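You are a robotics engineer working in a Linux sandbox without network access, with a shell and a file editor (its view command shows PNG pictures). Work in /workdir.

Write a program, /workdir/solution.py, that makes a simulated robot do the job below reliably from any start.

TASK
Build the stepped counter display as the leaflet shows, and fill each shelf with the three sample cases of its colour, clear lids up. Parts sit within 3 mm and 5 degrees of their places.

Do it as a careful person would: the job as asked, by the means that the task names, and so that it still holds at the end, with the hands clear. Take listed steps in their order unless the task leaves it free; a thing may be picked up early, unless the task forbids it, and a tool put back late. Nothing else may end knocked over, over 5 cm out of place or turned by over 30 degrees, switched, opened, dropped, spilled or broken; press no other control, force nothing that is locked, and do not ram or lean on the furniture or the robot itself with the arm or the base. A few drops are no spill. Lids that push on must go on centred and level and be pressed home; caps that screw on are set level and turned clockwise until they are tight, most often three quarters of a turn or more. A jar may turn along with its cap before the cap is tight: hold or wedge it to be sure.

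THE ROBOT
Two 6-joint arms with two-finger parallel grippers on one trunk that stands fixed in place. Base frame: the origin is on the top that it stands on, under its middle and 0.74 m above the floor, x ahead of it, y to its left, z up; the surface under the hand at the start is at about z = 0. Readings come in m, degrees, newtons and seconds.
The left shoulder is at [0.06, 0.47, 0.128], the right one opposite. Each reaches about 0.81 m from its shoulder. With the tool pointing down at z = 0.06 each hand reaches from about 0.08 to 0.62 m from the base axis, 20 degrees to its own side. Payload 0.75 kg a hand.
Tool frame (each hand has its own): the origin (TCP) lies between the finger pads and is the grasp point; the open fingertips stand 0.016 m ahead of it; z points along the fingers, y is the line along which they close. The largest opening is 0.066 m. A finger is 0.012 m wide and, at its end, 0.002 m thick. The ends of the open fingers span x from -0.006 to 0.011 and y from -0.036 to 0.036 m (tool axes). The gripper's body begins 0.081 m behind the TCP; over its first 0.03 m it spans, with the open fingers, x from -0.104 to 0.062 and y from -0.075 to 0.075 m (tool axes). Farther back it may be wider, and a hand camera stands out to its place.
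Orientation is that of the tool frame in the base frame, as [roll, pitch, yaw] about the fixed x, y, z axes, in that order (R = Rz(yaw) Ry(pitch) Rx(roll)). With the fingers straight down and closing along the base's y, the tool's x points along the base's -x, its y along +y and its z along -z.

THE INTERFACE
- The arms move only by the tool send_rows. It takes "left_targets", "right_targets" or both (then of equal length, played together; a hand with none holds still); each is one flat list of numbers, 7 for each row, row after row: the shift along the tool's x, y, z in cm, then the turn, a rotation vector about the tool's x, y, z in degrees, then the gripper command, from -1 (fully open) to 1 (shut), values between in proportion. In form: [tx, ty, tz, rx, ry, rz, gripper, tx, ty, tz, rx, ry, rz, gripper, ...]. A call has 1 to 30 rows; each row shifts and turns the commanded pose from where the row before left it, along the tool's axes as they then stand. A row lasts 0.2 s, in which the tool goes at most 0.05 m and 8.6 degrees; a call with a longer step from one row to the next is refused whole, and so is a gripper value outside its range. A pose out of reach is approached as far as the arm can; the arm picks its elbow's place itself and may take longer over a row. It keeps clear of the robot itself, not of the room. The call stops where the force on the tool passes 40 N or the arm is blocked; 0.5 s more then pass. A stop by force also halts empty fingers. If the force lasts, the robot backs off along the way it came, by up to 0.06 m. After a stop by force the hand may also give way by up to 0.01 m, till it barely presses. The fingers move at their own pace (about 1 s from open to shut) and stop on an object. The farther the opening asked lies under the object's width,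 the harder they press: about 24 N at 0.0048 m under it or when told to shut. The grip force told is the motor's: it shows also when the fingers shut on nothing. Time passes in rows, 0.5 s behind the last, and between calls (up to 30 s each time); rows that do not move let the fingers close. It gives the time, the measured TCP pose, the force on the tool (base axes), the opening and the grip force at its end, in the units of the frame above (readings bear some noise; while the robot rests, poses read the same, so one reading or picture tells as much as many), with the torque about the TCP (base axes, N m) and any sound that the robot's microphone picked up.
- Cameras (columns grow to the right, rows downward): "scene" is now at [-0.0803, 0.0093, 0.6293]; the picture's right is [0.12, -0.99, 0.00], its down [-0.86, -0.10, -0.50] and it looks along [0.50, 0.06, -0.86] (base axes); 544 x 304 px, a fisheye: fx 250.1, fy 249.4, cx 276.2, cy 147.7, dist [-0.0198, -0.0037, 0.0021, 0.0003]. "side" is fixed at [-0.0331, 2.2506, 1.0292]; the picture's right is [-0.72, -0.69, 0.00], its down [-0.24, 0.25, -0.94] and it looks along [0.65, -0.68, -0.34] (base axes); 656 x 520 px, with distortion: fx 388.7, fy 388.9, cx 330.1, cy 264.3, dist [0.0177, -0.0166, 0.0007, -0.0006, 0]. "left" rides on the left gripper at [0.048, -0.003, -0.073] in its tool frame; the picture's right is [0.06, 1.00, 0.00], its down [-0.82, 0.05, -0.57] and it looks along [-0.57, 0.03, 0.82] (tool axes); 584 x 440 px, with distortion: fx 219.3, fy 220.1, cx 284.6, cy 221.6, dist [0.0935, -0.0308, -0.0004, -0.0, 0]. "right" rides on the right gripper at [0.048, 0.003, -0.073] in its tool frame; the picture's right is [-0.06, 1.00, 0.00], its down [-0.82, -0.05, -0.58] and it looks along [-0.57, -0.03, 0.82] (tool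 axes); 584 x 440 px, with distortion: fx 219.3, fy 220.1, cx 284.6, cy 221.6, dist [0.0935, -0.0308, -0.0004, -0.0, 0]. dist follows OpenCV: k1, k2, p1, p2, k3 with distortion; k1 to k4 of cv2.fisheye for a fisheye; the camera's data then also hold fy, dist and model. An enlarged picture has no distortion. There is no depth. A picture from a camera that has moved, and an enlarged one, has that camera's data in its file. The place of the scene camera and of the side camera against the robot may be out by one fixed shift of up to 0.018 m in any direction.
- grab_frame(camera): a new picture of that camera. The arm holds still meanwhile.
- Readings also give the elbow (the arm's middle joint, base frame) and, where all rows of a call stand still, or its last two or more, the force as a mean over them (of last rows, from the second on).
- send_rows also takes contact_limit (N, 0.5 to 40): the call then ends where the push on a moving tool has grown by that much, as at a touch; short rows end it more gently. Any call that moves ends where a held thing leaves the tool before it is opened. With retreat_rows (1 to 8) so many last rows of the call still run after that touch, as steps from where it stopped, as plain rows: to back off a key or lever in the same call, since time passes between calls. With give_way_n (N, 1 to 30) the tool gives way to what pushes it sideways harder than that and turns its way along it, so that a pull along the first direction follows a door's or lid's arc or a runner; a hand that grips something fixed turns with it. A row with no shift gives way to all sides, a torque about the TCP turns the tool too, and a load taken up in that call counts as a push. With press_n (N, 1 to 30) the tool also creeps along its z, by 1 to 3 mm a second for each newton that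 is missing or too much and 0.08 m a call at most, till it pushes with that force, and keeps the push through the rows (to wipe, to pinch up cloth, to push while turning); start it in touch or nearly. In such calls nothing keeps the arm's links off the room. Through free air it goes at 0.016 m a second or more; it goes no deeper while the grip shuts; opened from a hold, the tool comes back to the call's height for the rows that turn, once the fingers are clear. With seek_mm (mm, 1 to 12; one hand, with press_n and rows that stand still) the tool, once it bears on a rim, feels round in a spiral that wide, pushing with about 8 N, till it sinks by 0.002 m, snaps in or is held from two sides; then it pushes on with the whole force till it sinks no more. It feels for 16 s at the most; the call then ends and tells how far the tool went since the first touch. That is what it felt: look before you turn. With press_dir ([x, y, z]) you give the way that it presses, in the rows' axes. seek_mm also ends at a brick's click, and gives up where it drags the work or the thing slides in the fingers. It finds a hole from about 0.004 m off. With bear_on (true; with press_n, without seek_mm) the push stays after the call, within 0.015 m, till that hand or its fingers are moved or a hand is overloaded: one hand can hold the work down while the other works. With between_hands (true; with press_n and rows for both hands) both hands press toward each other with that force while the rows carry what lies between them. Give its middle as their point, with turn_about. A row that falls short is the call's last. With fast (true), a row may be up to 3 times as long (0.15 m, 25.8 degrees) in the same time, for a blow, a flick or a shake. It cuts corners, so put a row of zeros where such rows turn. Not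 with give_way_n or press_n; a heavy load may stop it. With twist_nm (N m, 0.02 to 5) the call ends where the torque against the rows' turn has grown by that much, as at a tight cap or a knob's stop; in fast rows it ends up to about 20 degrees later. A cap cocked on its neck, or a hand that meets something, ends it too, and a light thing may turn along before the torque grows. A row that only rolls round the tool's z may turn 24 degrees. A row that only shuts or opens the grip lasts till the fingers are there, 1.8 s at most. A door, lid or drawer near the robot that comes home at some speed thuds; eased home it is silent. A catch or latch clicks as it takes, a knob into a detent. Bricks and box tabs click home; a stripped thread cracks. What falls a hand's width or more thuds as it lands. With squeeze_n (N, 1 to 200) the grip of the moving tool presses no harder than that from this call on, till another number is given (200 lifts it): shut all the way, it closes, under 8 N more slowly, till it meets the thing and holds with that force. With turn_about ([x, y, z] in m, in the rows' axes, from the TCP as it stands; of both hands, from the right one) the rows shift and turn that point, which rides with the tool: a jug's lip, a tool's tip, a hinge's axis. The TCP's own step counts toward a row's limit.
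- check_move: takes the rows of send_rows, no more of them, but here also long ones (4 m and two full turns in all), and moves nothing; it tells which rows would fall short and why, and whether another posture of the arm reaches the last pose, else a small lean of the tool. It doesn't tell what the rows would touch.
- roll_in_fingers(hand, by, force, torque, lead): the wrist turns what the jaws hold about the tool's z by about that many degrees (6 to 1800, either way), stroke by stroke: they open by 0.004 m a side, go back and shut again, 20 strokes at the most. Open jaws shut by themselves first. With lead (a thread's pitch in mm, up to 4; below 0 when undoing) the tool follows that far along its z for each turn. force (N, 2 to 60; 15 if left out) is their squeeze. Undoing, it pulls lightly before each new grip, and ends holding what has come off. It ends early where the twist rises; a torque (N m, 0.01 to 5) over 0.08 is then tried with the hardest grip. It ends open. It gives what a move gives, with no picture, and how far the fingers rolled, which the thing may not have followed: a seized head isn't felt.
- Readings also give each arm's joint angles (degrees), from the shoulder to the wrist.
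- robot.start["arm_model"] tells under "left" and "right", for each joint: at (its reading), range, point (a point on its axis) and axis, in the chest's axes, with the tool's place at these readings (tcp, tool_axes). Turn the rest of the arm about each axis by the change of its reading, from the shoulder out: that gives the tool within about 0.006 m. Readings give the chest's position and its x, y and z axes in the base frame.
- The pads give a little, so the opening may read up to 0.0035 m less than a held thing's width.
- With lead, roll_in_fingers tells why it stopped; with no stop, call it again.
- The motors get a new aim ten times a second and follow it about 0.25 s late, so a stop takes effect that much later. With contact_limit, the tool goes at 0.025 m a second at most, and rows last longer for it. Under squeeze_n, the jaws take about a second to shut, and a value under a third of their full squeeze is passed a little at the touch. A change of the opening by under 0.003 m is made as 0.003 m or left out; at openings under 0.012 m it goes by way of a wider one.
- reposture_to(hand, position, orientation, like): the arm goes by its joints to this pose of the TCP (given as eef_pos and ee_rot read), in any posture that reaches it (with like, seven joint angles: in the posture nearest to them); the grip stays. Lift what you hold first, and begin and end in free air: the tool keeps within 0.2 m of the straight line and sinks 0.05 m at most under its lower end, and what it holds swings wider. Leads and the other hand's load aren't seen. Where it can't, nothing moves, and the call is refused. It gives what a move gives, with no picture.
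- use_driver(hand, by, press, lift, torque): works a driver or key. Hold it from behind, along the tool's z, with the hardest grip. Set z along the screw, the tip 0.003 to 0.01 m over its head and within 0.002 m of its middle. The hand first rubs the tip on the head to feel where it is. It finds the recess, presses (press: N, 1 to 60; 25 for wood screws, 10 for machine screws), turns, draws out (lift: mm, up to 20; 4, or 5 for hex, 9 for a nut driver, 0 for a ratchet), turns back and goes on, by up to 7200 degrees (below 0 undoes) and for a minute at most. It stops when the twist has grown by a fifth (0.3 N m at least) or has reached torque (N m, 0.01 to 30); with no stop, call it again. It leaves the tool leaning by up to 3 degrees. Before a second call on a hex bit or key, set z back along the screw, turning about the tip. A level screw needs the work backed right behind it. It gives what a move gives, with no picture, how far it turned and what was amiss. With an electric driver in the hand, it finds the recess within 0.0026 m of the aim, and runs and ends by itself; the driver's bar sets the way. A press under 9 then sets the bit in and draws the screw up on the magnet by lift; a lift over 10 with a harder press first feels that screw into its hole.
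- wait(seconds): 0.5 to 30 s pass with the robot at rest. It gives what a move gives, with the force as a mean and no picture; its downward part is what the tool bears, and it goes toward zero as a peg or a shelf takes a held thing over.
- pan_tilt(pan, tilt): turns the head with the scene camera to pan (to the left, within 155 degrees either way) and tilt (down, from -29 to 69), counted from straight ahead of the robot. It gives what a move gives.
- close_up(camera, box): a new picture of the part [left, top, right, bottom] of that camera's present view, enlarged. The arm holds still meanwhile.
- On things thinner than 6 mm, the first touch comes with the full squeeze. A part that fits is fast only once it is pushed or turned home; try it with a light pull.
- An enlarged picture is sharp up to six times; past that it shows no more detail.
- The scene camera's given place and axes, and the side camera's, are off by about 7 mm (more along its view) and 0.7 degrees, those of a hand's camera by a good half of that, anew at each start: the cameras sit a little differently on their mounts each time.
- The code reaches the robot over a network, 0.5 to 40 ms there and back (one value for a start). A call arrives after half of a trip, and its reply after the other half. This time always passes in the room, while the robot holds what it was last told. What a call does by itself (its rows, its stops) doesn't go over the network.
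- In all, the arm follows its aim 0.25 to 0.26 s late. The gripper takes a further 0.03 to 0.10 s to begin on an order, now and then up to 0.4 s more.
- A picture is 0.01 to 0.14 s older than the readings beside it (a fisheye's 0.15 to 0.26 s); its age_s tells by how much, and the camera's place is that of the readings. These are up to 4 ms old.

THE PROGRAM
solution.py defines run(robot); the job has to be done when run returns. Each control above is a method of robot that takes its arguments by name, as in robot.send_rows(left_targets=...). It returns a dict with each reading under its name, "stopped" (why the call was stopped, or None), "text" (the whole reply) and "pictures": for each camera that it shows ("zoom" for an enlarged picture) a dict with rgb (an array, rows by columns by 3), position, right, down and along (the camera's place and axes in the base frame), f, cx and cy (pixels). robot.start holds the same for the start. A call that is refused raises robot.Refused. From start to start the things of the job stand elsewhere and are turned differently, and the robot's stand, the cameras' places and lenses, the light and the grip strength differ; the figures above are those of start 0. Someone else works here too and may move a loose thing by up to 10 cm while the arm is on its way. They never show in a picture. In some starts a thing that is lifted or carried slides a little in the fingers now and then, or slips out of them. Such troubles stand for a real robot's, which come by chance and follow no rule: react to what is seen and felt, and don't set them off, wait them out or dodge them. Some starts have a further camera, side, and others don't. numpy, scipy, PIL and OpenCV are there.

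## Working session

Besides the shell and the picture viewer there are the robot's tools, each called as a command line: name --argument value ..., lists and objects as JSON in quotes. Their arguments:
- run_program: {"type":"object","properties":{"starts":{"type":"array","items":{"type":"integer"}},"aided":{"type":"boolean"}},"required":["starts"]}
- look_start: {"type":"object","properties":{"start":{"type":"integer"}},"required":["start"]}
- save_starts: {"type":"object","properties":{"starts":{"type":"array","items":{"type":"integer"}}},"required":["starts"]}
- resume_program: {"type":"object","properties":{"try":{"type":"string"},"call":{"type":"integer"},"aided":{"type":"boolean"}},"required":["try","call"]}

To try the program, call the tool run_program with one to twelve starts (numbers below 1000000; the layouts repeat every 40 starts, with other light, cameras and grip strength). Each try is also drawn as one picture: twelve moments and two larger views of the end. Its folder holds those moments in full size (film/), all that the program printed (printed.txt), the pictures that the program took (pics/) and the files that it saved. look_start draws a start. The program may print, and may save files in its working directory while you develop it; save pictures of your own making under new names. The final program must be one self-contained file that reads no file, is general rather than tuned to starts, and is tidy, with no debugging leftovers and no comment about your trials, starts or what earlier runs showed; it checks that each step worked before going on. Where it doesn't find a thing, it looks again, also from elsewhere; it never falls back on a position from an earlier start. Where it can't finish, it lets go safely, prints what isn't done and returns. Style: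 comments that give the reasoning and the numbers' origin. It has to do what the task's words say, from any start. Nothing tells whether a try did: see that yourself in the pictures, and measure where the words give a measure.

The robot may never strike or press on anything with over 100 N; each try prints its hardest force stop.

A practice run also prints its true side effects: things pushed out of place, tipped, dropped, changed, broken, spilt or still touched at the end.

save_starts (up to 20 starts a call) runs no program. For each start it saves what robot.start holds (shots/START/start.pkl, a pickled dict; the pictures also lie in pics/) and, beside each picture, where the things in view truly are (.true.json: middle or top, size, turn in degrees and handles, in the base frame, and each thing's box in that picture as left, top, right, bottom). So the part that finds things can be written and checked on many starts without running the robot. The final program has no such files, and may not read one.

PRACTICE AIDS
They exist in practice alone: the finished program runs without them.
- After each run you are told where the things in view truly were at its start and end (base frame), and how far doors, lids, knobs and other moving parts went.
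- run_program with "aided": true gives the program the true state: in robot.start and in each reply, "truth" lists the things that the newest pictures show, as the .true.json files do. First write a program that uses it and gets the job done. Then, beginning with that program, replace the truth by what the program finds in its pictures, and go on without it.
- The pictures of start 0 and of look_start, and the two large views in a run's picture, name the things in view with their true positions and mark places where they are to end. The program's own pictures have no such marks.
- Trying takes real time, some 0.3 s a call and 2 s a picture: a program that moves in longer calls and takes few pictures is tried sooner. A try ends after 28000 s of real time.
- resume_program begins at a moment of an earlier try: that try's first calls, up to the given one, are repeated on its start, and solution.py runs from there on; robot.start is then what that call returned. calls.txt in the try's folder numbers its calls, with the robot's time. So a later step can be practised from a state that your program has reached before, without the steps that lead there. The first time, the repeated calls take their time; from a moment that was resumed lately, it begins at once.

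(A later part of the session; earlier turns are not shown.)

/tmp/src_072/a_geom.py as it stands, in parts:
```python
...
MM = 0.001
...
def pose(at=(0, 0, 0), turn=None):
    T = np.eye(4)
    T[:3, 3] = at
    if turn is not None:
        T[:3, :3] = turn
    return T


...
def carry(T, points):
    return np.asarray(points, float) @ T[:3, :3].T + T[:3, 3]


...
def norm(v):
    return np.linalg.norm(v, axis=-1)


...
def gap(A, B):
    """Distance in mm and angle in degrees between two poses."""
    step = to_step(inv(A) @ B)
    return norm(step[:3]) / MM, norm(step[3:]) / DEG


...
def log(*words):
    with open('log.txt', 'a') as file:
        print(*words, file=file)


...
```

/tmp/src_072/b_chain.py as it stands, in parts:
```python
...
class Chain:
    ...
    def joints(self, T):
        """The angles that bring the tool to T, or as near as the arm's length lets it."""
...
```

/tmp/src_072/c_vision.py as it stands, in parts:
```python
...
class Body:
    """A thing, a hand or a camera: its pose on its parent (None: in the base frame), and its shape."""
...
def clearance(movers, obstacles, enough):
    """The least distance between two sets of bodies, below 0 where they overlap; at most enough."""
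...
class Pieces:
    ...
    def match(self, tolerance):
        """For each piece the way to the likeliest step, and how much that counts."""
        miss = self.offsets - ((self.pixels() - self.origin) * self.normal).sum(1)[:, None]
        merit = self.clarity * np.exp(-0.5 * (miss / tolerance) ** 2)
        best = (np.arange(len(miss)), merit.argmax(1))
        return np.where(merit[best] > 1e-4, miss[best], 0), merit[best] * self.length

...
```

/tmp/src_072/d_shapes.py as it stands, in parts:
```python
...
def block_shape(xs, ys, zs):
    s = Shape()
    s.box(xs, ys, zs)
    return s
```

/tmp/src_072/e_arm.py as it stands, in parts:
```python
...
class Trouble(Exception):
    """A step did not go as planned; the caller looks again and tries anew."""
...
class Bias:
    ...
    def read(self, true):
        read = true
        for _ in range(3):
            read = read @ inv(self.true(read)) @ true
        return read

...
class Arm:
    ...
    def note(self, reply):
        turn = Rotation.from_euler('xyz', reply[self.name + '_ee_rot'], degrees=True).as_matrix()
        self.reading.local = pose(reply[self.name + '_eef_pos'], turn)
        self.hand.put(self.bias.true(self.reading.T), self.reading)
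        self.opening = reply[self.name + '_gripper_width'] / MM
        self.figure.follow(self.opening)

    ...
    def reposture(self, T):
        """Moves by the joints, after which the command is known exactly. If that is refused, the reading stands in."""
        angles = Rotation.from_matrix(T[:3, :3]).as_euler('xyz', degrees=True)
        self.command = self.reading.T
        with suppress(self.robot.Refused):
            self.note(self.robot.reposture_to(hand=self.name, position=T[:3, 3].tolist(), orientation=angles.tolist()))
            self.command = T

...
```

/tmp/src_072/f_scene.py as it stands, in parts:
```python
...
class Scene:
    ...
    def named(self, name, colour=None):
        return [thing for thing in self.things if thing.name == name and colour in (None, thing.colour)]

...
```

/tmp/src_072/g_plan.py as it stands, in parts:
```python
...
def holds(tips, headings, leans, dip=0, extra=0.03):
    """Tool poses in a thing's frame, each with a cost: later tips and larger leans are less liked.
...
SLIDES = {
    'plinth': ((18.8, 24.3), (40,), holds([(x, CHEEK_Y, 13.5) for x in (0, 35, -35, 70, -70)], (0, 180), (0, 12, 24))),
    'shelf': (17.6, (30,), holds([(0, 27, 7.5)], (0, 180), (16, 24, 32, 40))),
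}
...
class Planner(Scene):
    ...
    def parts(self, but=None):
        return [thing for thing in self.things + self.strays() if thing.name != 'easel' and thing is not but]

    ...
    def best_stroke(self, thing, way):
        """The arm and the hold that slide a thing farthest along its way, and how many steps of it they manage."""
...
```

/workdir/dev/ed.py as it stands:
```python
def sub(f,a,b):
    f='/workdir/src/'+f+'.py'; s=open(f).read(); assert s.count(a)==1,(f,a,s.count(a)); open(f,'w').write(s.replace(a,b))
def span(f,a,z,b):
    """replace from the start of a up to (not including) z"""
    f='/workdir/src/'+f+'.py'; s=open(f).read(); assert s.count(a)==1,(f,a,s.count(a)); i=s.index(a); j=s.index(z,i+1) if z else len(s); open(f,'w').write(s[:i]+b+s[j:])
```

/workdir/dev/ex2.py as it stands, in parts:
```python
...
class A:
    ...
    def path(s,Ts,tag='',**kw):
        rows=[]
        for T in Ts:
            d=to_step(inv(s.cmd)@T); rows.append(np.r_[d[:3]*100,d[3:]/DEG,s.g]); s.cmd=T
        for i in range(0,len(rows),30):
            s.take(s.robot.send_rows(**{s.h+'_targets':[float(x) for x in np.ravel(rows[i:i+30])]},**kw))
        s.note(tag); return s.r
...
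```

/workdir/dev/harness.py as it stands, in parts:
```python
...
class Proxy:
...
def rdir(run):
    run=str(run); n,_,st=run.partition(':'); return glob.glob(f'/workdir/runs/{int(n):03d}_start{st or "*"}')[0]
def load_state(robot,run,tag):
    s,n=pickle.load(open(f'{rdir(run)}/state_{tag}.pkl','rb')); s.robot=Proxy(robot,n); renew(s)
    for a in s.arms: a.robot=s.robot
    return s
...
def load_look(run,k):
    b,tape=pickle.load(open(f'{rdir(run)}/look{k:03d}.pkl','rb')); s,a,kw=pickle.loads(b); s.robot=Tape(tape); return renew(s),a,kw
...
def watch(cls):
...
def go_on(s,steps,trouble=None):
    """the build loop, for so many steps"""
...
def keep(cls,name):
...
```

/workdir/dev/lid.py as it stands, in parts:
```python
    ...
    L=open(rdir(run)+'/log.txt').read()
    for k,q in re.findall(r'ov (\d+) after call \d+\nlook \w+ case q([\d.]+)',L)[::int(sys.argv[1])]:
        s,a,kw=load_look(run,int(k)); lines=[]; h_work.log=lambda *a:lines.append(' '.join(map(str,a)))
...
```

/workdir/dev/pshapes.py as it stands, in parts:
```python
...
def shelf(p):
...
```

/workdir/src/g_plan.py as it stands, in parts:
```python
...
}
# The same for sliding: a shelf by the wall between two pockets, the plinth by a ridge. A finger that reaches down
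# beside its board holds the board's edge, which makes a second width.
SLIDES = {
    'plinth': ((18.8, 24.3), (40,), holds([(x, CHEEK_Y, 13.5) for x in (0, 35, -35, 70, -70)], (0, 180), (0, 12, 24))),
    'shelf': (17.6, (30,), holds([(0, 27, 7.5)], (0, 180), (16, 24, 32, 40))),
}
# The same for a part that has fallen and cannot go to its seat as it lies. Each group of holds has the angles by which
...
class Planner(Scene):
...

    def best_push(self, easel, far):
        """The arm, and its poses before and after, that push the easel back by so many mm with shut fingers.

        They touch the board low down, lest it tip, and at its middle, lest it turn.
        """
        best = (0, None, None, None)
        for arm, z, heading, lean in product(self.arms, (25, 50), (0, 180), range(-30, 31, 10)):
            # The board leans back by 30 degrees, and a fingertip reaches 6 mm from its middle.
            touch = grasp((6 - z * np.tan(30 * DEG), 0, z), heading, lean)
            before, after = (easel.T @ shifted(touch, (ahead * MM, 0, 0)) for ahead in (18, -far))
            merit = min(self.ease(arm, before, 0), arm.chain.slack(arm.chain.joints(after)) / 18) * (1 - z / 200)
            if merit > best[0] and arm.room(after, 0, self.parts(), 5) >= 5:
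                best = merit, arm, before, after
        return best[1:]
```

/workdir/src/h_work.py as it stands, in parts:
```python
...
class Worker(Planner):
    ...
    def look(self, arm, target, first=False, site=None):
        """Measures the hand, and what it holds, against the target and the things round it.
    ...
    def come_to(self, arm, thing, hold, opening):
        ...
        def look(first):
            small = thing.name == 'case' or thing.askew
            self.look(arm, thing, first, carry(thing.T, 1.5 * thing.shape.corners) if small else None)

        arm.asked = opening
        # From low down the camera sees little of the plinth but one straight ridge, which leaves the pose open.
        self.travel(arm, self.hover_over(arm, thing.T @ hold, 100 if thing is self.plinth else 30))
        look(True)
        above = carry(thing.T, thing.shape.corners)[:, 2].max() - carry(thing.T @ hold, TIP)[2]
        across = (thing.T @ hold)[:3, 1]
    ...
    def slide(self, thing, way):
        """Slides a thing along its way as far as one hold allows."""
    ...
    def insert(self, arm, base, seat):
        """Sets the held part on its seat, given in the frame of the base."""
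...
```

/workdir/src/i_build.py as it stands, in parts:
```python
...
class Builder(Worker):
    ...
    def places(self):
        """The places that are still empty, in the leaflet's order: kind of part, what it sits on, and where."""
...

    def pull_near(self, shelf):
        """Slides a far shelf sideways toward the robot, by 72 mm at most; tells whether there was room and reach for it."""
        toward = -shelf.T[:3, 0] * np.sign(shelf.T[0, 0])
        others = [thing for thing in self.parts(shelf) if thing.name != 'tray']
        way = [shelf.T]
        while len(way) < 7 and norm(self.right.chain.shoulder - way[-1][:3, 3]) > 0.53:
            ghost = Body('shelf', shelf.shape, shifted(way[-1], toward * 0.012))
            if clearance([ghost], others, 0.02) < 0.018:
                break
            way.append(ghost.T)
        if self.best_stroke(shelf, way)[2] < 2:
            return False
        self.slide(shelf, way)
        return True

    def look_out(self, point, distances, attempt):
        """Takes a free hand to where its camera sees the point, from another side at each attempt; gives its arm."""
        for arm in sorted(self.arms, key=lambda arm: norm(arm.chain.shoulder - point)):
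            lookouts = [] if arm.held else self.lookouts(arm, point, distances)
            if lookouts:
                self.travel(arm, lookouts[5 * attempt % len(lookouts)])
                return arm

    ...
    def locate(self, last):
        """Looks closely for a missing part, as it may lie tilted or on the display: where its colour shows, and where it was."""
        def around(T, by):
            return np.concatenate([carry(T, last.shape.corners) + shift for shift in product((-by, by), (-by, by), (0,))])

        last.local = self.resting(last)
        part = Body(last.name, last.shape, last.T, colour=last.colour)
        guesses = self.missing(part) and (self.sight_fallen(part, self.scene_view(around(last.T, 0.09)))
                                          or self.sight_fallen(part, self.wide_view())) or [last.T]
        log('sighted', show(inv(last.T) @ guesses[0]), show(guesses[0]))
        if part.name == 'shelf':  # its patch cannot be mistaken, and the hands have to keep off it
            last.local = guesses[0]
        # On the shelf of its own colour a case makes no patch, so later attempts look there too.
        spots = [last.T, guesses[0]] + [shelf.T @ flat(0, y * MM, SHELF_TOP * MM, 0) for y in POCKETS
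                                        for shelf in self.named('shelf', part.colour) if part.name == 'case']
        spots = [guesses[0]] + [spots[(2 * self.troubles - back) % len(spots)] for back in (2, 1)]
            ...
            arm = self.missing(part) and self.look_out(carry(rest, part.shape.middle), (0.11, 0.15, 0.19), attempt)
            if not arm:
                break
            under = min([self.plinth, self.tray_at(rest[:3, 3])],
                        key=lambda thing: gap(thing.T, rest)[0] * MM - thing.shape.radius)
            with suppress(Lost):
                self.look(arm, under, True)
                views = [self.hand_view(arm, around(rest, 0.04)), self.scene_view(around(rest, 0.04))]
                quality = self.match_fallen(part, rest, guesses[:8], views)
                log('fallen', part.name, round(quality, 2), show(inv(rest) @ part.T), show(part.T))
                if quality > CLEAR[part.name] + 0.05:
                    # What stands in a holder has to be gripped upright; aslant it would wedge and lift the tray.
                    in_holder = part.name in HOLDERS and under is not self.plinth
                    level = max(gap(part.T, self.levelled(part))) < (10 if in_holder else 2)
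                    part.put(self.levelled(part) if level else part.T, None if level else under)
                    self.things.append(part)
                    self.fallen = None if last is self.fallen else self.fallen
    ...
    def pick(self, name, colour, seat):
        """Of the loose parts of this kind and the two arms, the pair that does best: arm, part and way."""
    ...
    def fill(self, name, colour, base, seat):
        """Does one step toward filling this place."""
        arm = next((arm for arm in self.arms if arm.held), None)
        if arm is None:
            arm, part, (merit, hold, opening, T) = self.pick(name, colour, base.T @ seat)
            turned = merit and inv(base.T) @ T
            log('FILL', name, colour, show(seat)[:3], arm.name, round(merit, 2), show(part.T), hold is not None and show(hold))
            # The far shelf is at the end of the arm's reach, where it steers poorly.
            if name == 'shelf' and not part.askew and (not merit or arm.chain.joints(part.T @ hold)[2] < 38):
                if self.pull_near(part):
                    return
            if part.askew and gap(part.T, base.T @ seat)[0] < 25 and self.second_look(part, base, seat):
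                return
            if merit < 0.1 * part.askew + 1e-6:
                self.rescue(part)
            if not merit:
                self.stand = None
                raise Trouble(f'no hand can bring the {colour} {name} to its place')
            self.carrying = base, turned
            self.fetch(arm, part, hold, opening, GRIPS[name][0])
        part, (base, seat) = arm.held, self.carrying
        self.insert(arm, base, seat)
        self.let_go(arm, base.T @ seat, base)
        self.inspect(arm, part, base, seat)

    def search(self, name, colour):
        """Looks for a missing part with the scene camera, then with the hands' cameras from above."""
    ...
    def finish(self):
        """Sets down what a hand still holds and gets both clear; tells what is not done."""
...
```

```bash
cd /workdir; cp solution.py /tmp/solution_076.py; cp dev/whole.py solution.py; cat dev/harness.py; cat src/e_arm.py | sed -n 1,262p
```

```text
# development wrapper: counts calls, saves state, looks (for offline replay) and overlays
import sys,pickle,os,traceback; sys.path.insert(0,'/workdir/src'); sys.path.insert(0,'/workdir/dev')
import c_vision
from dv import *
class Proxy:
    def __init__(s,robot,n=0): s.__dict__.update(robot=robot,n=n,start=robot.start,Refused=robot.Refused,last=robot.start,tape=None)
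    def __getattr__(s,name):
        if name.startswith('__'): raise AttributeError(name)
        def f(**k):
            s.n+=1; s.last=r=getattr(s.robot,name)(**k)
            if s.tape is not None: s.tape.append(pack(r))
            return r
        return f
    def __reduce__(s): return (int,())
def pack(r):
    r={k:v for k,v in r.items() if k!='text'}
    if r.get('pictures'): r['pictures']={c:{**m,'rgb':cv2.imencode('.png',m['rgb'])[1]} for c,m in r['pictures'].items()}
    return r
def dumps(s,*extra):
    views,s.views=s.views,[]
    for o in (s,*s.arms):
        if o.lens is not None: o.lens={**o.lens,'rgb':np.zeros(o.lens['rgb'].shape[:2]+(0,))}
    b=pickle.dumps((s,*extra)); s.views=views; return b
def save(s,tag):
    open(f'state_{tag}.pkl','wb').write(dumps(s,s.robot.n)); log('STATE',tag,'call',s.robot.n)
def rdir(run):
    run=str(run); n,_,st=run.partition(':'); return glob.glob(f'/workdir/runs/{int(n):03d}_start{st or "*"}')[0]
def load_state(robot,run,tag):
    s,n=pickle.load(open(f'{rdir(run)}/state_{tag}.pkl','rb')); s.robot=Proxy(robot,n); renew(s)
    for a in s.arms: a.robot=s.robot
    return s
class Tape:
    def __init__(s,t): s.t=list(t)
    def __getattr__(s,name):
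        def f(**k):
            r=dict(s.t.pop(0))
            if r.get('pictures'): r['pictures']={c:{**m,'rgb':cv2.imdecode(m['rgb'],1)} for c,m in r['pictures'].items()}
            return r
        return f
def load_look(run,k):
    b,tape=pickle.load(open(f'{rdir(run)}/look{k:03d}.pkl','rb')); s,a,kw=pickle.loads(b); s.robot=Tape(tape); return renew(s),a,kw
K=[0]
def picture(fit,label=''):
    ims=[draw(v,fit.pieces,label,1.4) for v,_ in fit.sights]
    H=max(i.shape[0] for i in ims); return np.hstack([np.pad(i,((0,H-i.shape[0]),(0,0),(0,0))) for i in ims])
def watch(cls):
    look=cls.look
    def wrapped(self,*a,**k):
        K[0]+=1; self.last_fit=None; b=dumps(self,a,k); self.robot.tape=[]; log('   ov',K[0],'after call',self.robot.n)
        try: return look(self,*a,**k)
        finally:
            pickle.dump((b,self.robot.tape),open(f'look{K[0]:03d}.pkl','wb')); self.robot.tape=None
            if self.last_fit: cv2.imwrite(f'ov{K[0]:03d}.jpg',picture(self.last_fit,f'{K[0]} {a[1].name}')); self.last_fit=None
    cls.look=wrapped
    def checkpoint(self): self.count=getattr(self,'count',0)+1; save(self,str(self.count))
    cls.checkpoint=checkpoint
    from e_arm import Trouble
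    def loud(f):
        def g(*a):
            try: return f(*a)
            except Trouble: raise
            except Exception: log('CRASH',traceback.format_exc()[-1500:]); raise
        return g
    for n in('step','recover','first_survey'): setattr(cls,n,loud(getattr(cls,n)))
def guarded(f):
    def run(robot):
        try: f(robot)
        except Exception: print(traceback.format_exc()[-900:])
    return run
def renew(s):
    import d_shapes as D
    new={n:getattr(D,n+'_shape')() for n in('plinth','cheek','shelf','case','header','easel')}; s.shapes.update(new)
    for t in s.things:
        if t.name in new: t.shape=new[t.name]
        if not hasattr(t,'seat'): t.seat=pose((0,np.sign(t.local[1,3])*.088,.008)) if t.name=='cheek' else None
        if t.seat is not None and t.name=='cheek': t.seat[2,3]=D.BOARD*MM
        if t.seat is not None and t.name=='shelf': t.seat[2,3]=(D.BOARD+D.STEPS[t.colour][1])*MM
    return s
_renew=renew
def renew(s):
    for k,v in dict(tried=[],fallen=None).items():
        if not hasattr(s,k): setattr(s,k,v)
    return _renew(s)
def go_on(s,steps,trouble=None):
    """the build loop, for so many steps"""
    from e_arm import Trouble
    fewest=len(s.places())
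    for _ in range(steps):
        s.checkpoint()
        try:
            if trouble: s.recover(trouble); trouble=None
            if not s.step(): break
        except Trouble as new: log('TROUBLE',new); print('T:',str(new)[:70]); trouble=new; s.troubles+=1
        if len(s.places())<fewest: s.troubles,s.tried,fewest=0,[],len(s.places())
    print('places left',len(s.places()))
_renew2=renew
def renew(s):
    from g_plan import GRIPS
    for a in s.arms:
        if not hasattr(a,'width'): a.width=a.held and GRIPS[a.held.name][0]
    if s.__dict__.get('fallen'): s.fallen.shape=_renew2(s).shapes[s.fallen.name]
    return _renew2(s)
def keep(cls,name):
    f=getattr(cls,name)
    def g(s,*a):
        from a_geom import log
        n=s.robot.n; open(f'{name[:5]}{n}.pkl','wb').write(dumps(s,*a)); s.last_fit=None
        q=f(s,*a); log('  pkl',name[:5],n)
        if s.last_fit: cv2.imwrite(f'{name[:5]}{n}.jpg',picture(s.last_fit,f'{n}'))
        s.last_fit=None; return q
    setattr(cls,name,g)
from b_chain import *
from d_shapes import *


# ------------------------------------------------------------------ an arm

OPEN = 66  # mm


class Trouble(Exception):
    """A step did not go as planned; the caller looks again and tries anew."""


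class Lost(Trouble):
    def __init__(self, thing):
        super().__init__(f'the {thing.name} is not where it was')
        self.thing = thing


class BadHold(Trouble):
    """The held part has to be set down and taken anew."""


class Figure:
    """The solids of an arm, for telling what it hides and what it would touch."""

    def __init__(self, chain, parent=None):
        self.chain = chain
        self.hand = Body('hand', hand_shape(), parent=parent)
        self.fingers = [Body('finger', finger_shape(side), parent=self.hand) for side in (-1, 1)]
        self.links = [Body('upper arm', upper_arm_shape()), Body('forearm', forearm_shape())]
        self.gripper = [self.hand] + self.fingers
        self.bodies = self.gripper + self.links

    def follow(self, opening):
        """Sets fingers and links to go with the hand's pose."""
        for finger, side in zip(self.fingers, (-1, 1)):
            finger.local = pose((0, side * opening / 2 * MM, 0))
        for link, T in zip(self.links, self.chain.links(self.chain.joints(self.hand.T))):
            link.local = T


class Bias:
    """By how much a hand's true pose is off from its reading: a shift and a turn about the TCP, in base axes.

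    A few fixed causes explain it to about 1 mm and 0.3 degrees, and each look with the hand's camera tells of
    them: where the shoulder is as the scene camera has it, where the hand's camera is, and the joints' zeros.
    """
    SHOULDER = np.diag([10, 10, 5]) * MM
    SCATTER = spread(1.5, 0.4)

    def __init__(self, chain):
        self.chain, self.looks = chain, []
        self.causes, self.normal = np.zeros(14), np.eye(14)
        self.rest = 0  # what the last look found beyond these causes; it holds only near there

    def slopes(self, read):
        """The bias that each cause gives when it is of the usual size."""
        upper, fore, wrist, _ = self.chain.links(self.chain.joints(read))
        shifts = [*self.SHOULDER, *(2 * MM * read[:3, :3].T)]
        turns = [((1, 0, 0), upper, 0.5), ((0, 1, 0), upper, 0.5), (UP, upper, 1.5), (upper[:3, 1], upper, 0.8),
                 (fore[:3, 1], fore, 0.8), (fore[:3, 2], wrist, 3), (wrist[:3, 1], wrist, 1.8), (wrist[:3, 2], wrist, 3)]
        return np.transpose([np.r_[shift, 0, 0, 0] for shift in shifts] + [
            np.r_[np.cross(axis, (read - link)[:3, 3]), axis] * degrees * DEG for axis, link, degrees in turns])

    def true(self, read):
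        bias = from_step(self.slopes(read) @ self.causes + self.rest)
        return pose(read[:3, 3] + bias[:3, 3], bias[:3, :3] @ read[:3, :3])

    def read(self, true):
        read = true
        for _ in range(3):
            read = read @ inv(self.true(read)) @ true
        return read

    def learn(self, read, true):
        """Takes in a look. One that does not agree with the others gets little weight."""
        bias = to_step(pose((true - read)[:3, 3], true[:3, :3] @ read[:3, :3].T))
        self.looks.append(np.c_[self.slopes(read), bias] / self.SCATTER[:, None])
        looks, trust = np.array(self.looks), np.ones(len(self.looks))
        for _ in range(4):
            sums = np.einsum('n,nij,nik->jk', trust, looks, looks)
            self.normal = np.eye(14) + sums[:-1, :-1]
            self.causes = np.linalg.solve(self.normal, sums[:-1, -1])
            trust = 1 / (1 + (norm(looks @ np.r_[self.causes, -1]) / 3) ** 4)
        self.rest = bias - self.slopes(read) @ self.causes

    def doubt(self, read):
        """The spread of the hand's pose, in its own axes, before it has looked from there."""
        slopes = np.kron(np.eye(2), read[:3, :3].T) @ self.slopes(read)
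        return np.linalg.cholesky(slopes @ np.linalg.solve(self.normal, slopes.T) + np.diag(spread(3, 1) ** 2))


class Arm:
    """Moves a hand to true poses.

    Three poses differ: the command, the reading (which trails the command, as the joints are soft) and
    the true pose (which is off from the reading by a bias that the hand's camera measures).
    """

    def __init__(self, robot, name):
        self.robot, self.name = robot, name
        self.side = 1 if name == 'left' else -1
        self.motors, self.chain = Chain(self.side), Chain(self.side)  # for commands and readings; for true poses
        self.bias = Bias(self.motors)
        self.reading = Body('reading')
        self.figure, self.ghost = Figure(self.chain, self.reading), Figure(self.chain)
        self.hand = self.figure.hand
        self.parking = pose((0.33, 0.5 if name == 'left' else -0.42, 0.27), DOWN)  # beside the work, short of the wall
        self.parked = Figure(self.chain, Body('parking', local=self.parking))
        self.parked.follow(OPEN)
        self.pads = Body('pads', local=pose(TIP), parent=self.hand)  # a held thing rides on these
        self.held = self.width = self.origin = None  # a held thing, its width, where it was taken and off what
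        self.asked = OPEN
        self.note(robot.start)
        self.command = self.reading.T
        self.lens = robot.start['pictures'][name]
        self.lens_pose = inv(self.reading.T) @ camera_pose(self.lens)
        self.mount = Body('camera mount', local=pose(self.lens_pose[:3, 3]), parent=self.hand)
        self.white = None

    def note(self, reply):
        turn = Rotation.from_euler('xyz', reply[self.name + '_ee_rot'], degrees=True).as_matrix()
        self.reading.local = pose(reply[self.name + '_eef_pos'], turn)
        self.hand.put(self.bias.true(self.reading.T), self.reading)
        self.opening = reply[self.name + '_gripper_width'] / MM
        self.figure.follow(self.opening)

    @property
    def at_work(self):
        return gap(self.hand.T, self.parking)[0] > 40

    def remember_bias(self):
        self.bias.learn(self.reading.T, self.hand.T)
        self.chain.shoulder = self.motors.shoulder + Bias.SHOULDER @ self.bias.causes[:3]

    def joints_for(self, T):
        """What the joints read when the hand is truly at T."""
        return self.motors.joints(self.bias.read(T))

    def slack(self, T):
        return self.motors.slack(self.motors.joints(T @ inv(self.bias.true(T)) @ T))

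    def lag(self, q, way=0):
        """By how much the joints stand past their aim: gravity pulls them on, friction holds them back on their way."""
        elbow_out = norm((self.motors.links(q)[1][:3, 3] - self.motors.shoulder)[:2])
        sag = np.array([0, 0.62 + 3.1 * elbow_out, 0.4, 0, 0.2, 0])
        friction = np.array([0.15, 0.45 + 1.6 * elbow_out, 0.4, 0.2, 0.2, 0.1])
        return sag - friction * np.tanh(np.asarray(way) / 0.3)

    def follow(self, poses, lead=0, step_mm=25):
        """Takes the hand through these true poses without feedback. lead: degrees to add against a load."""
        q, stops = self.motors.joints(self.reading.T), []
        for T in poses:
            onward = self.joints_for(T)
            if np.abs(onward - q).max() > 0.1:
                stops += [stop - self.lag(stop, onward - q) + lead for stop in (q, onward)]
            q = onward
        self.swing(stops or [q - self.lag(q)], step_mm)

    def rise(self, by):
        """Lifts the hand by so many mm, at first straight up."""
        T = self.hand.T
        self.follow([shifted(T, UP * 0.4 * by * MM), self.chain.raised(T, T[2, 3] + by * MM)], step_mm=7)

    def descend(self, T):
        """From well above T, first comes over it and then goes straight down."""
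        if self.hand.T[2, 3] - T[2, 3] > 0.015:
            self.follow([self.chain.raised(T, self.hand.T[2, 3] - 0.003), T], step_mm=10)

    def relax(self):
        """Takes away any push, so that the hand does not spring aside when it lets go."""
        self.follow([])

    def reposture(self, T):
        """Moves by the joints, after which the command is known exactly. If that is refused, the reading stands in."""
        angles = Rotation.from_matrix(T[:3, :3]).as_euler('xyz', degrees=True)
        self.command = self.reading.T
        with suppress(self.robot.Refused):
            self.note(self.robot.reposture_to(hand=self.name, position=T[:3, 3].tolist(), orientation=angles.tolist()))
            self.command = T

    def play(self, poses, step_mm=45, step_degrees=8):
        """Commands these poses, one a row; a longer step than given is split."""
        grip = float(np.clip(1 - 2 * self.asked / OPEN, -1, 1))
        rows, places = [], []
        for T in poses:
            way, start = to_step(inv(self.command) @ T), self.command
            count = int(max(np.divide(gap(start, T), (step_mm, step_degrees)))) + 1
            for k in range(count):
                onward = start @ from_step(way * (k + 1) / count)
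                step, self.command = to_step(inv(self.command) @ onward), onward
                rows.append([*(step[:3] * 100), *(step[3:] / DEG), grip])
                places.append(onward[:3, 3])
        for first in range(0, len(rows), 30):
            reply = self.robot.send_rows(**{self.name + '_targets': np.ravel(rows[first:first + 30]).tolist()})
            self.note(reply)
            # A row that falls short ends the call, too.
            why = reply['stopped'] or ('out of reach' in reply['text'] and 'a pose is out of reach')
            if why:
                if self.held and 'left the tool' in why:
                    # The arm follows its aim 0.25 s late, so the part fell about a row and a half back along the way.
                    row = norm(places - self.reading.T[:3, 3]).argmin()
                    self.held.put(shifted(self.held.T, 0.75 * (places[max(row - 2, 0)] - places[row])), self.pads)
                self.reposture(self.reading.T)
                raise Trouble(f'the {self.name} arm stopped: {why}')

    def line(self, T, step_mm=10):
        """Moves the command straight to T."""
        self.play([T], step_mm, 4)

    def push(self, by, step_mm=10):
        """Shifts the command by so many mm."""
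        self.line(shifted(self.command, np.array(by) * MM), step_mm)

    def swing(self, stops, step_mm=25):
        """Moves the command by the joints through these postures."""
        poses, q = [], self.motors.joints(self.command)
        for stop in np.clip(stops, *Chain.RANGE):
            poses += [self.motors.tool(between) for between in self.motors.between(q, stop, step_mm, 6)]
            q = stop
        self.play(poses)

    def grip(self, opening):
        self.asked = opening
        self.play([self.command])

    def feels(self, width):
        """Whether the shut fingers hold something that wide; their pads give by a millimetre or more."""
        return max(width - 4.5, width / 3) < self.opening < width + 2.5

    def correct(self, body, goal, near_degrees):
        """One correction of the command toward the goal for a body that rides on the hand.

        Turns shake the joints, so there is none while the angle is good enough.
        """
        at = body.T[:3, 3]
        by = 0.75 * (goal[:3, 3] - at)
        askew = gap(body.T, goal)[1] > near_degrees
        turn = Rotation.from_matrix(goal[:3, :3] @ body.T[:3, :3].T) ** (0.85 * askew)
        lever = self.hand.T[:3, 3] - at
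        self.line(pose(self.command[:3, 3] + by + turn.apply(lever) - lever, turn.as_matrix() @ self.command[:3, :3]))

    def steer(self, goal, near_mm=1.0, near_degrees=1.0, tries=8, body=None, upright=0.5):
        """Corrects till the hand, or a body on it, is at the goal, and tells whether it got there.

        A miss in height counts less (upright), as the shoulder's friction is the greatest.
        """
        body = body or self.hand
        for _ in range(tries):
            log('  steer', show(inv(goal) @ body.T))
            if norm((goal[:3, 3] - body.T[:3, 3]) * (1, 1, upright)) < near_mm * MM and gap(body.T, goal)[1] < near_degrees:
                return True
            self.correct(body, goal, near_degrees)
        return False

    def room(self, T, opening, obstacles, enough, load=None):
        """The clearance (mm) of the arm with its hand at T. load: a held shape and its pose in the hand."""
        self.ghost.hand.local = T
        self.ghost.follow(opening)
        carried = [Body('load', *load, parent=self.ghost.hand)] if load else []
        return clearance(self.ghost.bodies + carried, obstacles, enough * MM) / MM
```

run_program --starts '[144]'

```text
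start 144: the program ran to its end; ended at 997 s after 929 calls; force stops 0; side effects: none; picture: runs/077_start144/film.png
truly, at the start (base frame, m): display plinth middle [0.532, 0.02, 0.011], turned 102.0 degrees; stepped cheek middle [0.546, 0.203, 0.055], turned 93.0 degrees; stepped cheek middle [0.543, 0.251, 0.055], turned 93.0 degrees; display shelf middle [0.554, -0.306, 0.009], turned 81.0 degrees; sample case middle [0.536, 0.361, 0.013], turned 86.0 degrees; sample case middle [0.615, 0.305, 0.013], turned 86.0 degrees; sample case middle [0.42, 0.423, 0.013], turned -30.0 degrees; display shelf middle [0.481, -0.295, 0.009], turned 81.0 degrees; sample case middle [0.608, 0.425, 0.013], turned 96.0 degrees; sample case middle [0.465, 0.296, 0.013], turned 96.0 degrees; sample case middle [0.54, 0.301, 0.013], turned 101.0 degrees; display shelf middle [0.627, -0.317, 0.009], turned 81.0 degrees; sample case middle [0.461, 0.356, 0.013], turned 101.0 degrees; sample case middle [0.491, 0.413, 0.013], turned -68.0 degrees; sample case middle [0.611, 0.365, 0.013], turned 91.0 degrees; header sign middle [0.42, -0.286, 0.042], turned 81.0 degrees
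truly, at the end (base frame, m): display plinth middle [0.443, 0.019, 0.011], turned -139.0 degrees; stepped cheek middle [0.51, 0.076, 0.06], turned -139.0 degrees; stepped cheek middle [0.376, -0.038, 0.06], turned -139.0 degrees; display shelf middle [0.405, 0.065, 0.038], turned 41.0 degrees; sample case middle [0.364, 0.03, 0.046], turned 131.0 degrees; sample case middle [0.445, 0.1, 0.046], turned 41.0 degrees; sample case middle [0.405, 0.064, 0.046], turned -49.0 degrees; display shelf middle [0.439, 0.025, 0.06], turned 41.0 degrees; sample case middle [0.398, -0.011, 0.068], turned 131.0 degrees; sample case middle [0.48, 0.06, 0.068], turned 131.0 degrees; sample case middle [0.44, 0.025, 0.068], turned 131.0 degrees; display shelf middle [0.472, -0.015, 0.082], turned 41.0 degrees; sample case middle [0.514, 0.02, 0.09], turned 131.0 degrees; sample case middle [0.431, -0.051, 0.09], turned -49.0 degrees; sample case middle [0.472, -0.015, 0.09], turned 131.0 degrees; header sign middle [0.494, -0.039, 0.119], turned -139.0 degrees
The display is built and filled.
```

```bash
cd /workdir/dev; ./lg 077:144 'STATE|FILL|stroke|TROUBLE' 150 | head -30; grep -n "def clearance" -A22 ../src/c_vision.py; cat ed.py
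```

```text
262:def clearance(movers, obstacles, enough):
263-    """The least distance between two sets of bodies, below 0 where they overlap; at most enough."""
264-    def placed(bodies):
265-        solids = [(body.T, solid) for body in bodies for solid in body.shape.solids]
266-        return solids, np.reshape([carry(T, s.middle) for T, s in solids], (-1, 3)), np.array([s.radius for _, s in solids])
267-
268-    (ours, here, size), (theirs, there, bulk) = placed(movers), placed(obstacles)
269-    apart = norm(here[:, None] - there) - size[:, None] - bulk
270-    for i, j in np.argwhere(apart < enough):
271-        (A, a), (B, b) = ours[i], theirs[j]
272-        across = inv(B) @ A
273-        if (carry(across, a.corners) @ b.planes[:, :3].T + b.planes[:, 3]).min(0).max() < enough:
274-            enough = min(enough, b.distance(carry(across, a.dots)).min(), a.distance(carry(inv(across), b.dots)).min())
275-    return enough
276-
277-
278-class Pieces:
279-    """The short pieces of one body's edges that a view should show."""
280-    LENGTH = 16  # pixels
281-
282-    def __init__(self, view, body, blockers, border=4):
283-        self.view, self.body = view, body
284-        eye = view.camera.T
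def sub(f,a,b):
    f='/workdir/src/'+f+'.py'; s=open(f).read(); assert s.count(a)==1,(f,a,s.count(a)); open(f,'w').write(s.replace(a,b))
def span(f,a,z,b):
    """replace from the start of a up to (not including) z"""
    f='/workdir/src/'+f+'.py'; s=open(f).read(); assert s.count(a)==1,(f,a,s.count(a)); i=s.index(a); j=s.index(z,i+1) if z else len(s); open(f,'w').write(s[:i]+b+s[j:])grep: /workdir/runs/063_start144/log.txt: No such file or directory
```

```bash
cd /workdir/dev; cat lg; ./lg 77:144 'STATE|FILL|stroke|TROUBLE' 150 | head -24
```

```text
#!/bin/bash
# lg RUN[:start] [pattern] : the log without steering lines
r=${1%%:*}; s='*'; [[ $1 == *:* ]] && s=${1##*:}
grep -v "steer\|   ov \|  drag" /workdir/runs/$(printf %03d $r)_start$s/log.txt | grep -E "${2:-.}" | sed 's/, / /g' | cut -c1-${3:-210}
STATE 1 call 47
stroke left [1.1 88.0 30.1 0.0 168.0 0.0] 8 8
STATE 2 call 88
FILL cheek wood [0.0 -88.0 9.0] left 0.85 [544.3 204.4 4.0 -0.0 -0.0 3.5] [-37.8 0.0 64.5 0.0 172.0 0.0]
STATE 3 call 136
FILL cheek wood [0.0 88.0 9.0] left 0.96 [541.2 252.4 4.0 -0.0 0.0 3.4] [-22.8 0.0 58.5 0.0 172.0 0.0]
STATE 4 call 189
stroke right [37.4 -88.0 29.9 -176.1 0.0 37.4] 10 18
stroke right [30.5 88.0 29.5 -180.0 0.0 0.0] 8 8
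STATE 5 call 243
FILL shelf pink [60.0 0.0 33.0] right 0.64 [554.5 -304.4 4.0 -0.0 -0.0 171.7] [0.0 1.2 18.8 116.4 116.4 -20.5]
STATE 6 call 300
FILL shelf teal [8.0 0.0 55.0] right 0.65 [481.6 -293.6 4.0 0.0 0.0 171.5] [0.0 1.2 18.8 116.4 116.4 -20.5]
STATE 7 call 350
FILL shelf yellow [-44.0 0.0 77.0] right 0.66 [628.5 -315.2 4.0 -0.0 0.0 171.6] [-0.0 -0.2 18.4 119.3 119.3 -15.7]
STATE 8 call 396
FILL case pink [0.0 54.0 4.0] left 0.89 [534.1 362.0 4.0 0.0 0.0 86.4] [-1.7 0.0 24.9 -179.3 0.0 15.7]
STATE 9 call 442
FILL case pink [0.0 -54.0 4.0] left 0.89 [613.0 306.9 4.0 0.0 0.0 85.0] [-0.0 -1.7 24.9 122.0 122.0 -10.7]
STATE 10 call 485
FILL case pink [0.0 0.0 4.0] left 0.79 [417.4 424.0 4.0 0.0 0.0 61.9] [-0.0 -1.7 24.9 122.0 122.0 -10.7]
STATE 11 call 538
FILL case teal [0.0 54.0 4.0] left 0.85 [605.2 426.7 4.0 0.0 -0.0 6.4] [0.0 1.2 25.8 116.4 116.4 -20.5]
STATE 12 call 582
```

```bash
cd /workdir/dev; cp -r ../src /tmp/src_076; cat > e_shift.py <<'E'
from ed import *
span('i_build','    def pull_near(self, shelf):','    def look_out(','''    def shift_shelf(self, shelf):
        """Slides a shelf to where it is easier to take, if there is such a place and a hold; tells whether it did."""
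        way = self.shelf_way(shelf)
        if way and len(self.tried) < 12:  # or else sliding seems to lead nowhere
            self.slide(shelf, way)
            return True

''')
sub('i_build','''            # The far shelf is at the end of the arm's reach, where it steers poorly.
''','''            # A shelf may lie too close to something, or at the end of the arm's reach, where it steers poorly.
''')
sub('i_build','self.pull_near(part)','self.shift_shelf(part)')
sub('g_plan','''    def best_push(self, easel, far):''','''    def shelf_way(self, shelf):
        """Poses of a shelf that lead sideways, by 72 mm at most, to more room for the fingers or nearer to the robot."""
        def free(T, x, y):
            return clearance([Body('ground', block_shape((-x, x), (-y, y), (1, 30)), T)], self.parts(shelf), MM) > 0

        def merit(T):
            # Each 6 mm of room beside it count as much as 50 mm less of a reach beyond 0.53 m.
            return sum(free(T, x, 80) for x in (30, 36, 42)) - max(norm(self.right.chain.shoulder - T[:3, 3]) - 0.53, 0) / 0.05

        ways = []
        for side in (-1, 1):
            way = [shelf.T]
            while len(way) < 7 and free(onward := way[-1] @ pose((side * 0.012, 0, 0)), 22, 97):
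                way = way + [onward]
                ways.append(way)
        way = max(ways, key=lambda way: merit(way[-1]), default=[shelf.T])
        return merit(way[self.best_stroke(shelf, way)[2]]) > merit(shelf.T) + 0.3 and way

    def best_push(self, easel, far):''')
E
python3 e_shift.py; cat > t_shift.py <<'E'
import sys,time; sys.path.insert(0,'/workdir/dev')
from harness import *
from i_build import *
import a_geom, multiprocessing as mp
class R: start={}; Refused=Exception
def job(a):
    run,st=a; out=[]
    try: s=load_state(R(),run,st)
    except Exception as e: return []
    name,colour,base,seat=s.places()[0]
    if name!='shelf' or s.stand is not False or any(x.held for x in s.arms) or not s.named('shelf',colour): return []
    sh=s.named('shelf',colour)[0]; T0=sh.T
    if sh.askew: return []
    for side in (0,-1,1):
        T=T0; d=side*np.sign(T0[0,0])
        for k in range(100 if side else 0):
            N=T@pose((d*.001,0,0))
            if clearance([Body('g',block_shape((-24,24),(-100,100),(1,10)),N)],s.parts(sh),MM)<=0: break
            T=N
        sh.local=T; s.tried=[]
        arm,part,(m,hold,op,_)=s.pick('shelf',colour,base.T@seat)
        t=time.time(); way=s.shelf_way(sh); t=time.time()-t
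        txt=f'{run} {colour} side {side} moved {gap(T,T0)[0]:.0f} merit {m:.2f} elbow {arm.chain.joints(sh.T@hold)[2] if m else 0:.0f}'
        if way:
            a_,h,c=s.best_stroke(sh,way); sh.local=way[c]; m2=s.pick('shelf',colour,base.T@seat)[2][0]
            txt+=f' way {len(way)-1} count {c} dx {(way[c][0,3]-T[0,3])*1e3:.0f} lean {np.degrees(np.arccos(-h[2,2])):.0f} then {m2:.2f}'
        else: txt+=' NO WAY'+(' STUCK' if not m else '')
        out.append(txt+f' {t:.1f}s')
    return out
if __name__=='__main__':
    jobs=[(r,k) for r in sys.argv[1:] for k in range(4,11)]
    with mp.Pool() as p:
        for o in p.imap(job,jobs):
            for l in o: print(l)
E
nproc; cd /workdir/dev/v && time python3 ../t_shift.py 77:144 72:132 72:133 72:134
```

```text
2
77:144 pink side 0 moved 0 merit 0.64 elbow 81 NO WAY 0.0s
77:144 pink side -1 moved 25 merit 0.00 elbow 0 way 2 count 2 dx 24 lean 16 then 0.64 0.0s
77:144 pink side 1 moved 26 merit 0.00 elbow 0 way 2 count 2 dx -24 lean 16 then 0.64 0.1s
77:144 teal side 0 moved 0 merit 0.65 elbow 101 NO WAY 0.0s
77:144 teal side -1 moved 24 merit 0.00 elbow 0 way 2 count 2 dx 24 lean 16 then 0.65 0.1s
77:144 teal side 1 moved 100 merit 0.00 elbow 0 way 3 count 3 dx -36 lean 16 then 0.64 0.1s
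77:144 yellow side 0 moved 0 merit 0.66 elbow 48 way 6 count 6 dx -71 lean 16 then 0.66 0.1s
77:144 yellow side -1 moved 100 merit 0.66 elbow 69 NO WAY 0.1s
77:144 yellow side 1 moved 14 merit 0.39 elbow 44 way 6 count 6 dx -71 lean 16 then 0.66 0.1s
72:132 pink side 0 moved 0 merit 0.63 elbow 79 NO WAY 0.0s
72:132 pink side -1 moved 26 merit 0.00 elbow 0 way 2 count 2 dx 24 lean 16 then 0.63 0.0s
72:132 pink side 1 moved 25 merit 0.00 elbow 0 way 2 count 2 dx -24 lean 16 then 0.63 0.0s
72:132 teal side 0 moved 0 merit 0.59 elbow 101 NO WAY 0.0s
72:132 teal side -1 moved 26 merit 0.00 elbow 0 NO WAY STUCK 0.0s
72:132 teal side 1 moved 100 merit 0.00 elbow 0 way 2 count 2 dx -24 lean 16 then 0.66 0.0s
72:132 yellow side 0 moved 0 merit 0.68 elbow 47 way 5 count 5 dx -60 lean 16 then 0.68 0.1s
72:132 yellow side -1 moved 100 merit 0.68 elbow 87 NO WAY 0.1s
72:132 yellow side 1 moved 13 merit 0.46 elbow 38 way 6 count 6 dx -72 lean 16 then 0.68 0.0s
72:133 pink side 0 moved 0 merit 0.66 elbow 74 NO WAY 0.0s
72:133 pink side -1 moved 25 merit 0.00 elbow 0 way 2 count 2 dx 24 lean 16 then 0.66 0.0s
72:133 pink side 1 moved 26 merit 0.00 elbow 0 way 2 count 2 dx -24 lean 16 then 0.66 0.0s
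72:133 teal side 0 moved 0 merit 0.66 elbow 83 NO WAY 0.0s
72:133 teal side -1 moved 25 merit 0.00 elbow 0 way 2 count 2 dx 24 lean 16 then 0.60 0.1s
72:133 teal side 1 moved 99 merit 0.00 elbow 0 way 4 count 4 dx -47 lean 16 then 0.66 0.0s
72:133 yellow side 0 moved 0 merit 0.60 elbow 40 way 6 count 6 dx -71 lean 16 then 0.64 0.1s
72:133 yellow side -1 moved 100 merit 0.64 elbow 67 NO WAY 0.1s
72:133 yellow side 1 moved 13 merit 0.34 elbow 32 way 6 count 6 dx -71 lean 16 then 0.64 0.1s
72:134 pink side 0 moved 0 merit 0.59 elbow 75 NO WAY 0.0s
72:134 pink side -1 moved 25 merit 0.00 elbow 0 way 2 count 2 dx 24 lean 16 then 0.59 0.0s
72:134 pink side 1 moved 26 merit 0.00 elbow 0 way 2 count 2 dx -24 lean 16 then 0.59 0.0s
72:134 teal side 0 moved 0 merit 0.60 elbow 97 NO WAY 0.0s
72:134 teal side -1 moved 26 merit 0.00 elbow 0 NO WAY STUCK 0.0s
72:134 teal side 1 moved 100 merit 0.00 elbow 0 way 2 count 2 dx -24 lean 16 then 0.67 0.0s
72:134 yellow side 0 moved 0 merit 0.67 elbow 38 way 6 count 6 dx -72 lean 16 then 0.68 0.1s
72:134 yellow side -1 moved 100 merit 0.68 elbow 82 NO WAY 0.1s
72:134 yellow side 1 moved 14 merit 0.23 elbow 27 way 6 count 6 dx -72 lean 16 then 0.68 0.1s
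72:134 yellow side 0 moved 0 merit 0.66 elbow 69 NO WAY 0.1s
72:134 yellow side -1 moved 100 merit 0.00 elbow 0 NO WAY STUCK 0.0s
72:134 yellow side 1 moved 83 merit 0.25 elbow 28 way 6 count 6 dx -72 lean 16 then 0.66 0.0s
real	0m14.045s
user	0m27.259s
sys	0m0.110s
```

```bash
cd /workdir/dev; cat > e_shift2.py <<'E'
from ed import *
sub('g_plan','''# The same for sliding: a shelf by the wall between two pockets, the plinth by a ridge. A finger that reaches down
# beside its board holds the board's edge, which makes a second width.
''','''# The same for sliding: a shelf by the wall between two pockets or, beside the header, by a pocket's outer wall; the
# plinth by a ridge. A finger that reaches down beside its board holds the board's edge, which makes a second width.
''')
sub('g_plan','''    'shelf': (17.6, (30,), holds([(0, 27, 7.5)], (0, 180), (16, 24, 32, 40))),
''','''    'shelf': ((17.6, 5.8), (30,), holds([(0, 27, 7.5)], (0, 180), (16, 24, 32, 40))
              + [(T, cost + 0.5) for T, cost in holds([(21, 0, 6.1)], (90, 270), (0, 10, 20, 30), 5)]),
''')
E
python3 e_shift2.py; cd v; python3 ../t_shift.py 72:132 72:134 72:135 72:136 72:137 72:138 72:139 72:141 72:142 72:143 | grep -E "STUCK|teal side -1"
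python3 - <<'E'
import glob,re,numpy as np
v=[]
for f in glob.glob('/workdir/runs/07[027]_*/log.txt')+glob.glob('/workdir/runs/068_*/log.txt'):
    L=[l for l in open(f) if re.match(r'(look|at) ',l)]
    for a,b in zip(L,L[1:]):
        if b.startswith('at ') and a.startswith('look'):
            m=re.search(r'by \[([^\]]*)\]',a); x=np.array(m.group(1).replace(',',' ').split(),float); v.append((np.linalg.norm(x[:3]),f[14:26],a[:40]))
v.sort(); print(len(v),np.percentile([x[0] for x in v],[50,90,99]),v[-6:])
E
```

```text
72:132 teal side -1 moved 26 merit 0.00 elbow 0 way 2 count 2 dx 24 lean 0 then 0.39 0.1s
72:134 teal side -1 moved 26 merit 0.00 elbow 0 way 2 count 2 dx 24 lean 0 then 0.34 0.1s
72:135 teal side -1 moved 27 merit 0.00 elbow 0 way 2 count 2 dx 24 lean 16 then 0.50 0.1s
72:136 teal side -1 moved 24 merit 0.00 elbow 0 way 2 count 2 dx 24 lean 16 then 0.63 0.1s
72:137 teal side -1 moved 24 merit 0.00 elbow 0 way 2 count 2 dx 24 lean 16 then 0.65 0.1s
72:138 teal side -1 moved 24 merit 0.00 elbow 0 way 2 count 2 dx 23 lean 16 then 0.59 0.1s
72:139 teal side -1 moved 24 merit 0.00 elbow 0 way 2 count 2 dx 24 lean 16 then 0.66 0.1s
72:141 teal side -1 moved 25 merit 0.00 elbow 0 way 2 count 2 dx 24 lean 16 then 0.43 0.1s
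72:142 teal side -1 moved 25 merit 0.00 elbow 0 way 2 count 2 dx 24 lean 16 then 0.68 0.1s
72:143 teal side -1 moved 24 merit 0.00 elbow 0 way 2 count 2 dx 24 lean 16 then 0.65 0.1s
431 [0.41231056 1.04880885 2.58878321] [(np.float64(2.567099530598687), '072_start135', 'look left case q0.40 all0.43 [[39, 50], '), (np.float64(2.598076211353316), '072_start143', 'look left case q0.60 all0.61 [[59, 59]] '), (np.float64(2.9546573405388314), '068_start101', 'look left case q0.50 all0.52 [[50, 56]] '), (np.float64(3.152776554086889), '070_start124', 'look right shelf q0.84 all0.69 [[72, 89]'), (np.float64(3.5735136770411273), '070_start124', 'look right shelf q0.88 all0.88 [[93, 94]'), (np.float64(4.032369030731191), '072_start139', 'look right header q0.85 all0.87 [[34, 40')]
```

```bash
cd /workdir/dev; cat > e_shift3.py <<'E'
from ed import *
sub('h_work','''            small = thing.name == 'case' or thing.askew
            self.look(arm, thing, first, carry(thing.T, 1.5 * thing.shape.corners) if small else None)
''','''            small = thing.name == 'case' or thing.askew
            stood, hand = thing.T, arm.hand.T
            self.look(arm, thing, first, carry(thing.T, 1.5 * thing.shape.corners) if small else None)
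            # After the first look the hand's place is known to 4 mm; if it seems to jump, the thing has. The
            # fingers may have no room where it is now, so the grasp has to be planned anew.
            if gap(stood, thing.T)[0] + gap(hand, arm.hand.T)[0] * (not first) > 12:
                raise Trouble(f'the {thing.name} has been moved')
''')
E
python3 e_shift3.py; grep -A12 "FILL shelf teal" ../runs/077_start144/log.txt | cut -c1-150
cat > /workdir/solution.py <<'X'
import sys; sys.path.insert(0,'/workdir/dev')
from harness import *
from i_build import *
import g_plan
watch(Builder); keep(Builder,'match_fallen'); keep(Builder,'sight_fallen')
@guarded
def run(robot):
    import re
    k=int(re.findall(r'ov (\d+)',open(rdir('77:144')+'/log.txt').read().split('FILL shelf teal')[1])[1])
    s,a,kw=load_look('77:144',k); s.robot=Proxy(robot,338)
    for arm in s.arms: arm.robot=s.robot; arm.note(robot.start); arm.reposture(arm.reading.T)
    arm,thing=a[:2]; stood,hand=thing.T,arm.hand.T
    try: s.look(*a); print('jumps',gap(stood,thing.T),gap(hand,arm.hand.T))
    except Lost: print('lost')
    w,o,h=SLIDES['shelf']; SLIDES['shelf']=(w,o,h[8:])
    go_on(s,2,Trouble('resumed'))
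    s.finish()
X
```

```text
FILL shelf teal [8.0, 0.0, 55.0] right 0.65 [481.6, -293.6, 4.0, 0.0, 0.0, 171.5] [0.0, 1.2, 18.8, 116.4, 116.4, -20.5]
   ov 27 after call 301
look right shelf q0.79 all0.78 [[155, 155]]  by [-0.1, 0.1, 0.2, 0.1, -0.1, -0.0] 
  steer [-0.3, 0.1, -1.1, 0.4, -0.2, -0.0]
   ov 28 after call 304
look right shelf q0.84 all0.80 [[101, 101]]  by [0.5, 0.8, -1.0, -0.2, 0.2, -0.2] 
  steer [-3.5, 0.3, -12.3, 0.3, 0.1, -0.0]
  steer [-0.0, -0.6, -3.7, 0.3, 0.3, -0.0]
  steer [1.0, -0.7, -1.5, 0.3, 0.3, 0.1]
  steer [-2.7, -0.2, -7.5, 0.3, 0.3, -0.0]
  steer [-0.4, -0.0, -1.9, 0.4, 0.4, 0.1]
  steer [-1.0, 0.1, -0.8, 0.4, 0.3, 0.1]
  lower [-0.3, 0.3, 0.5]
```

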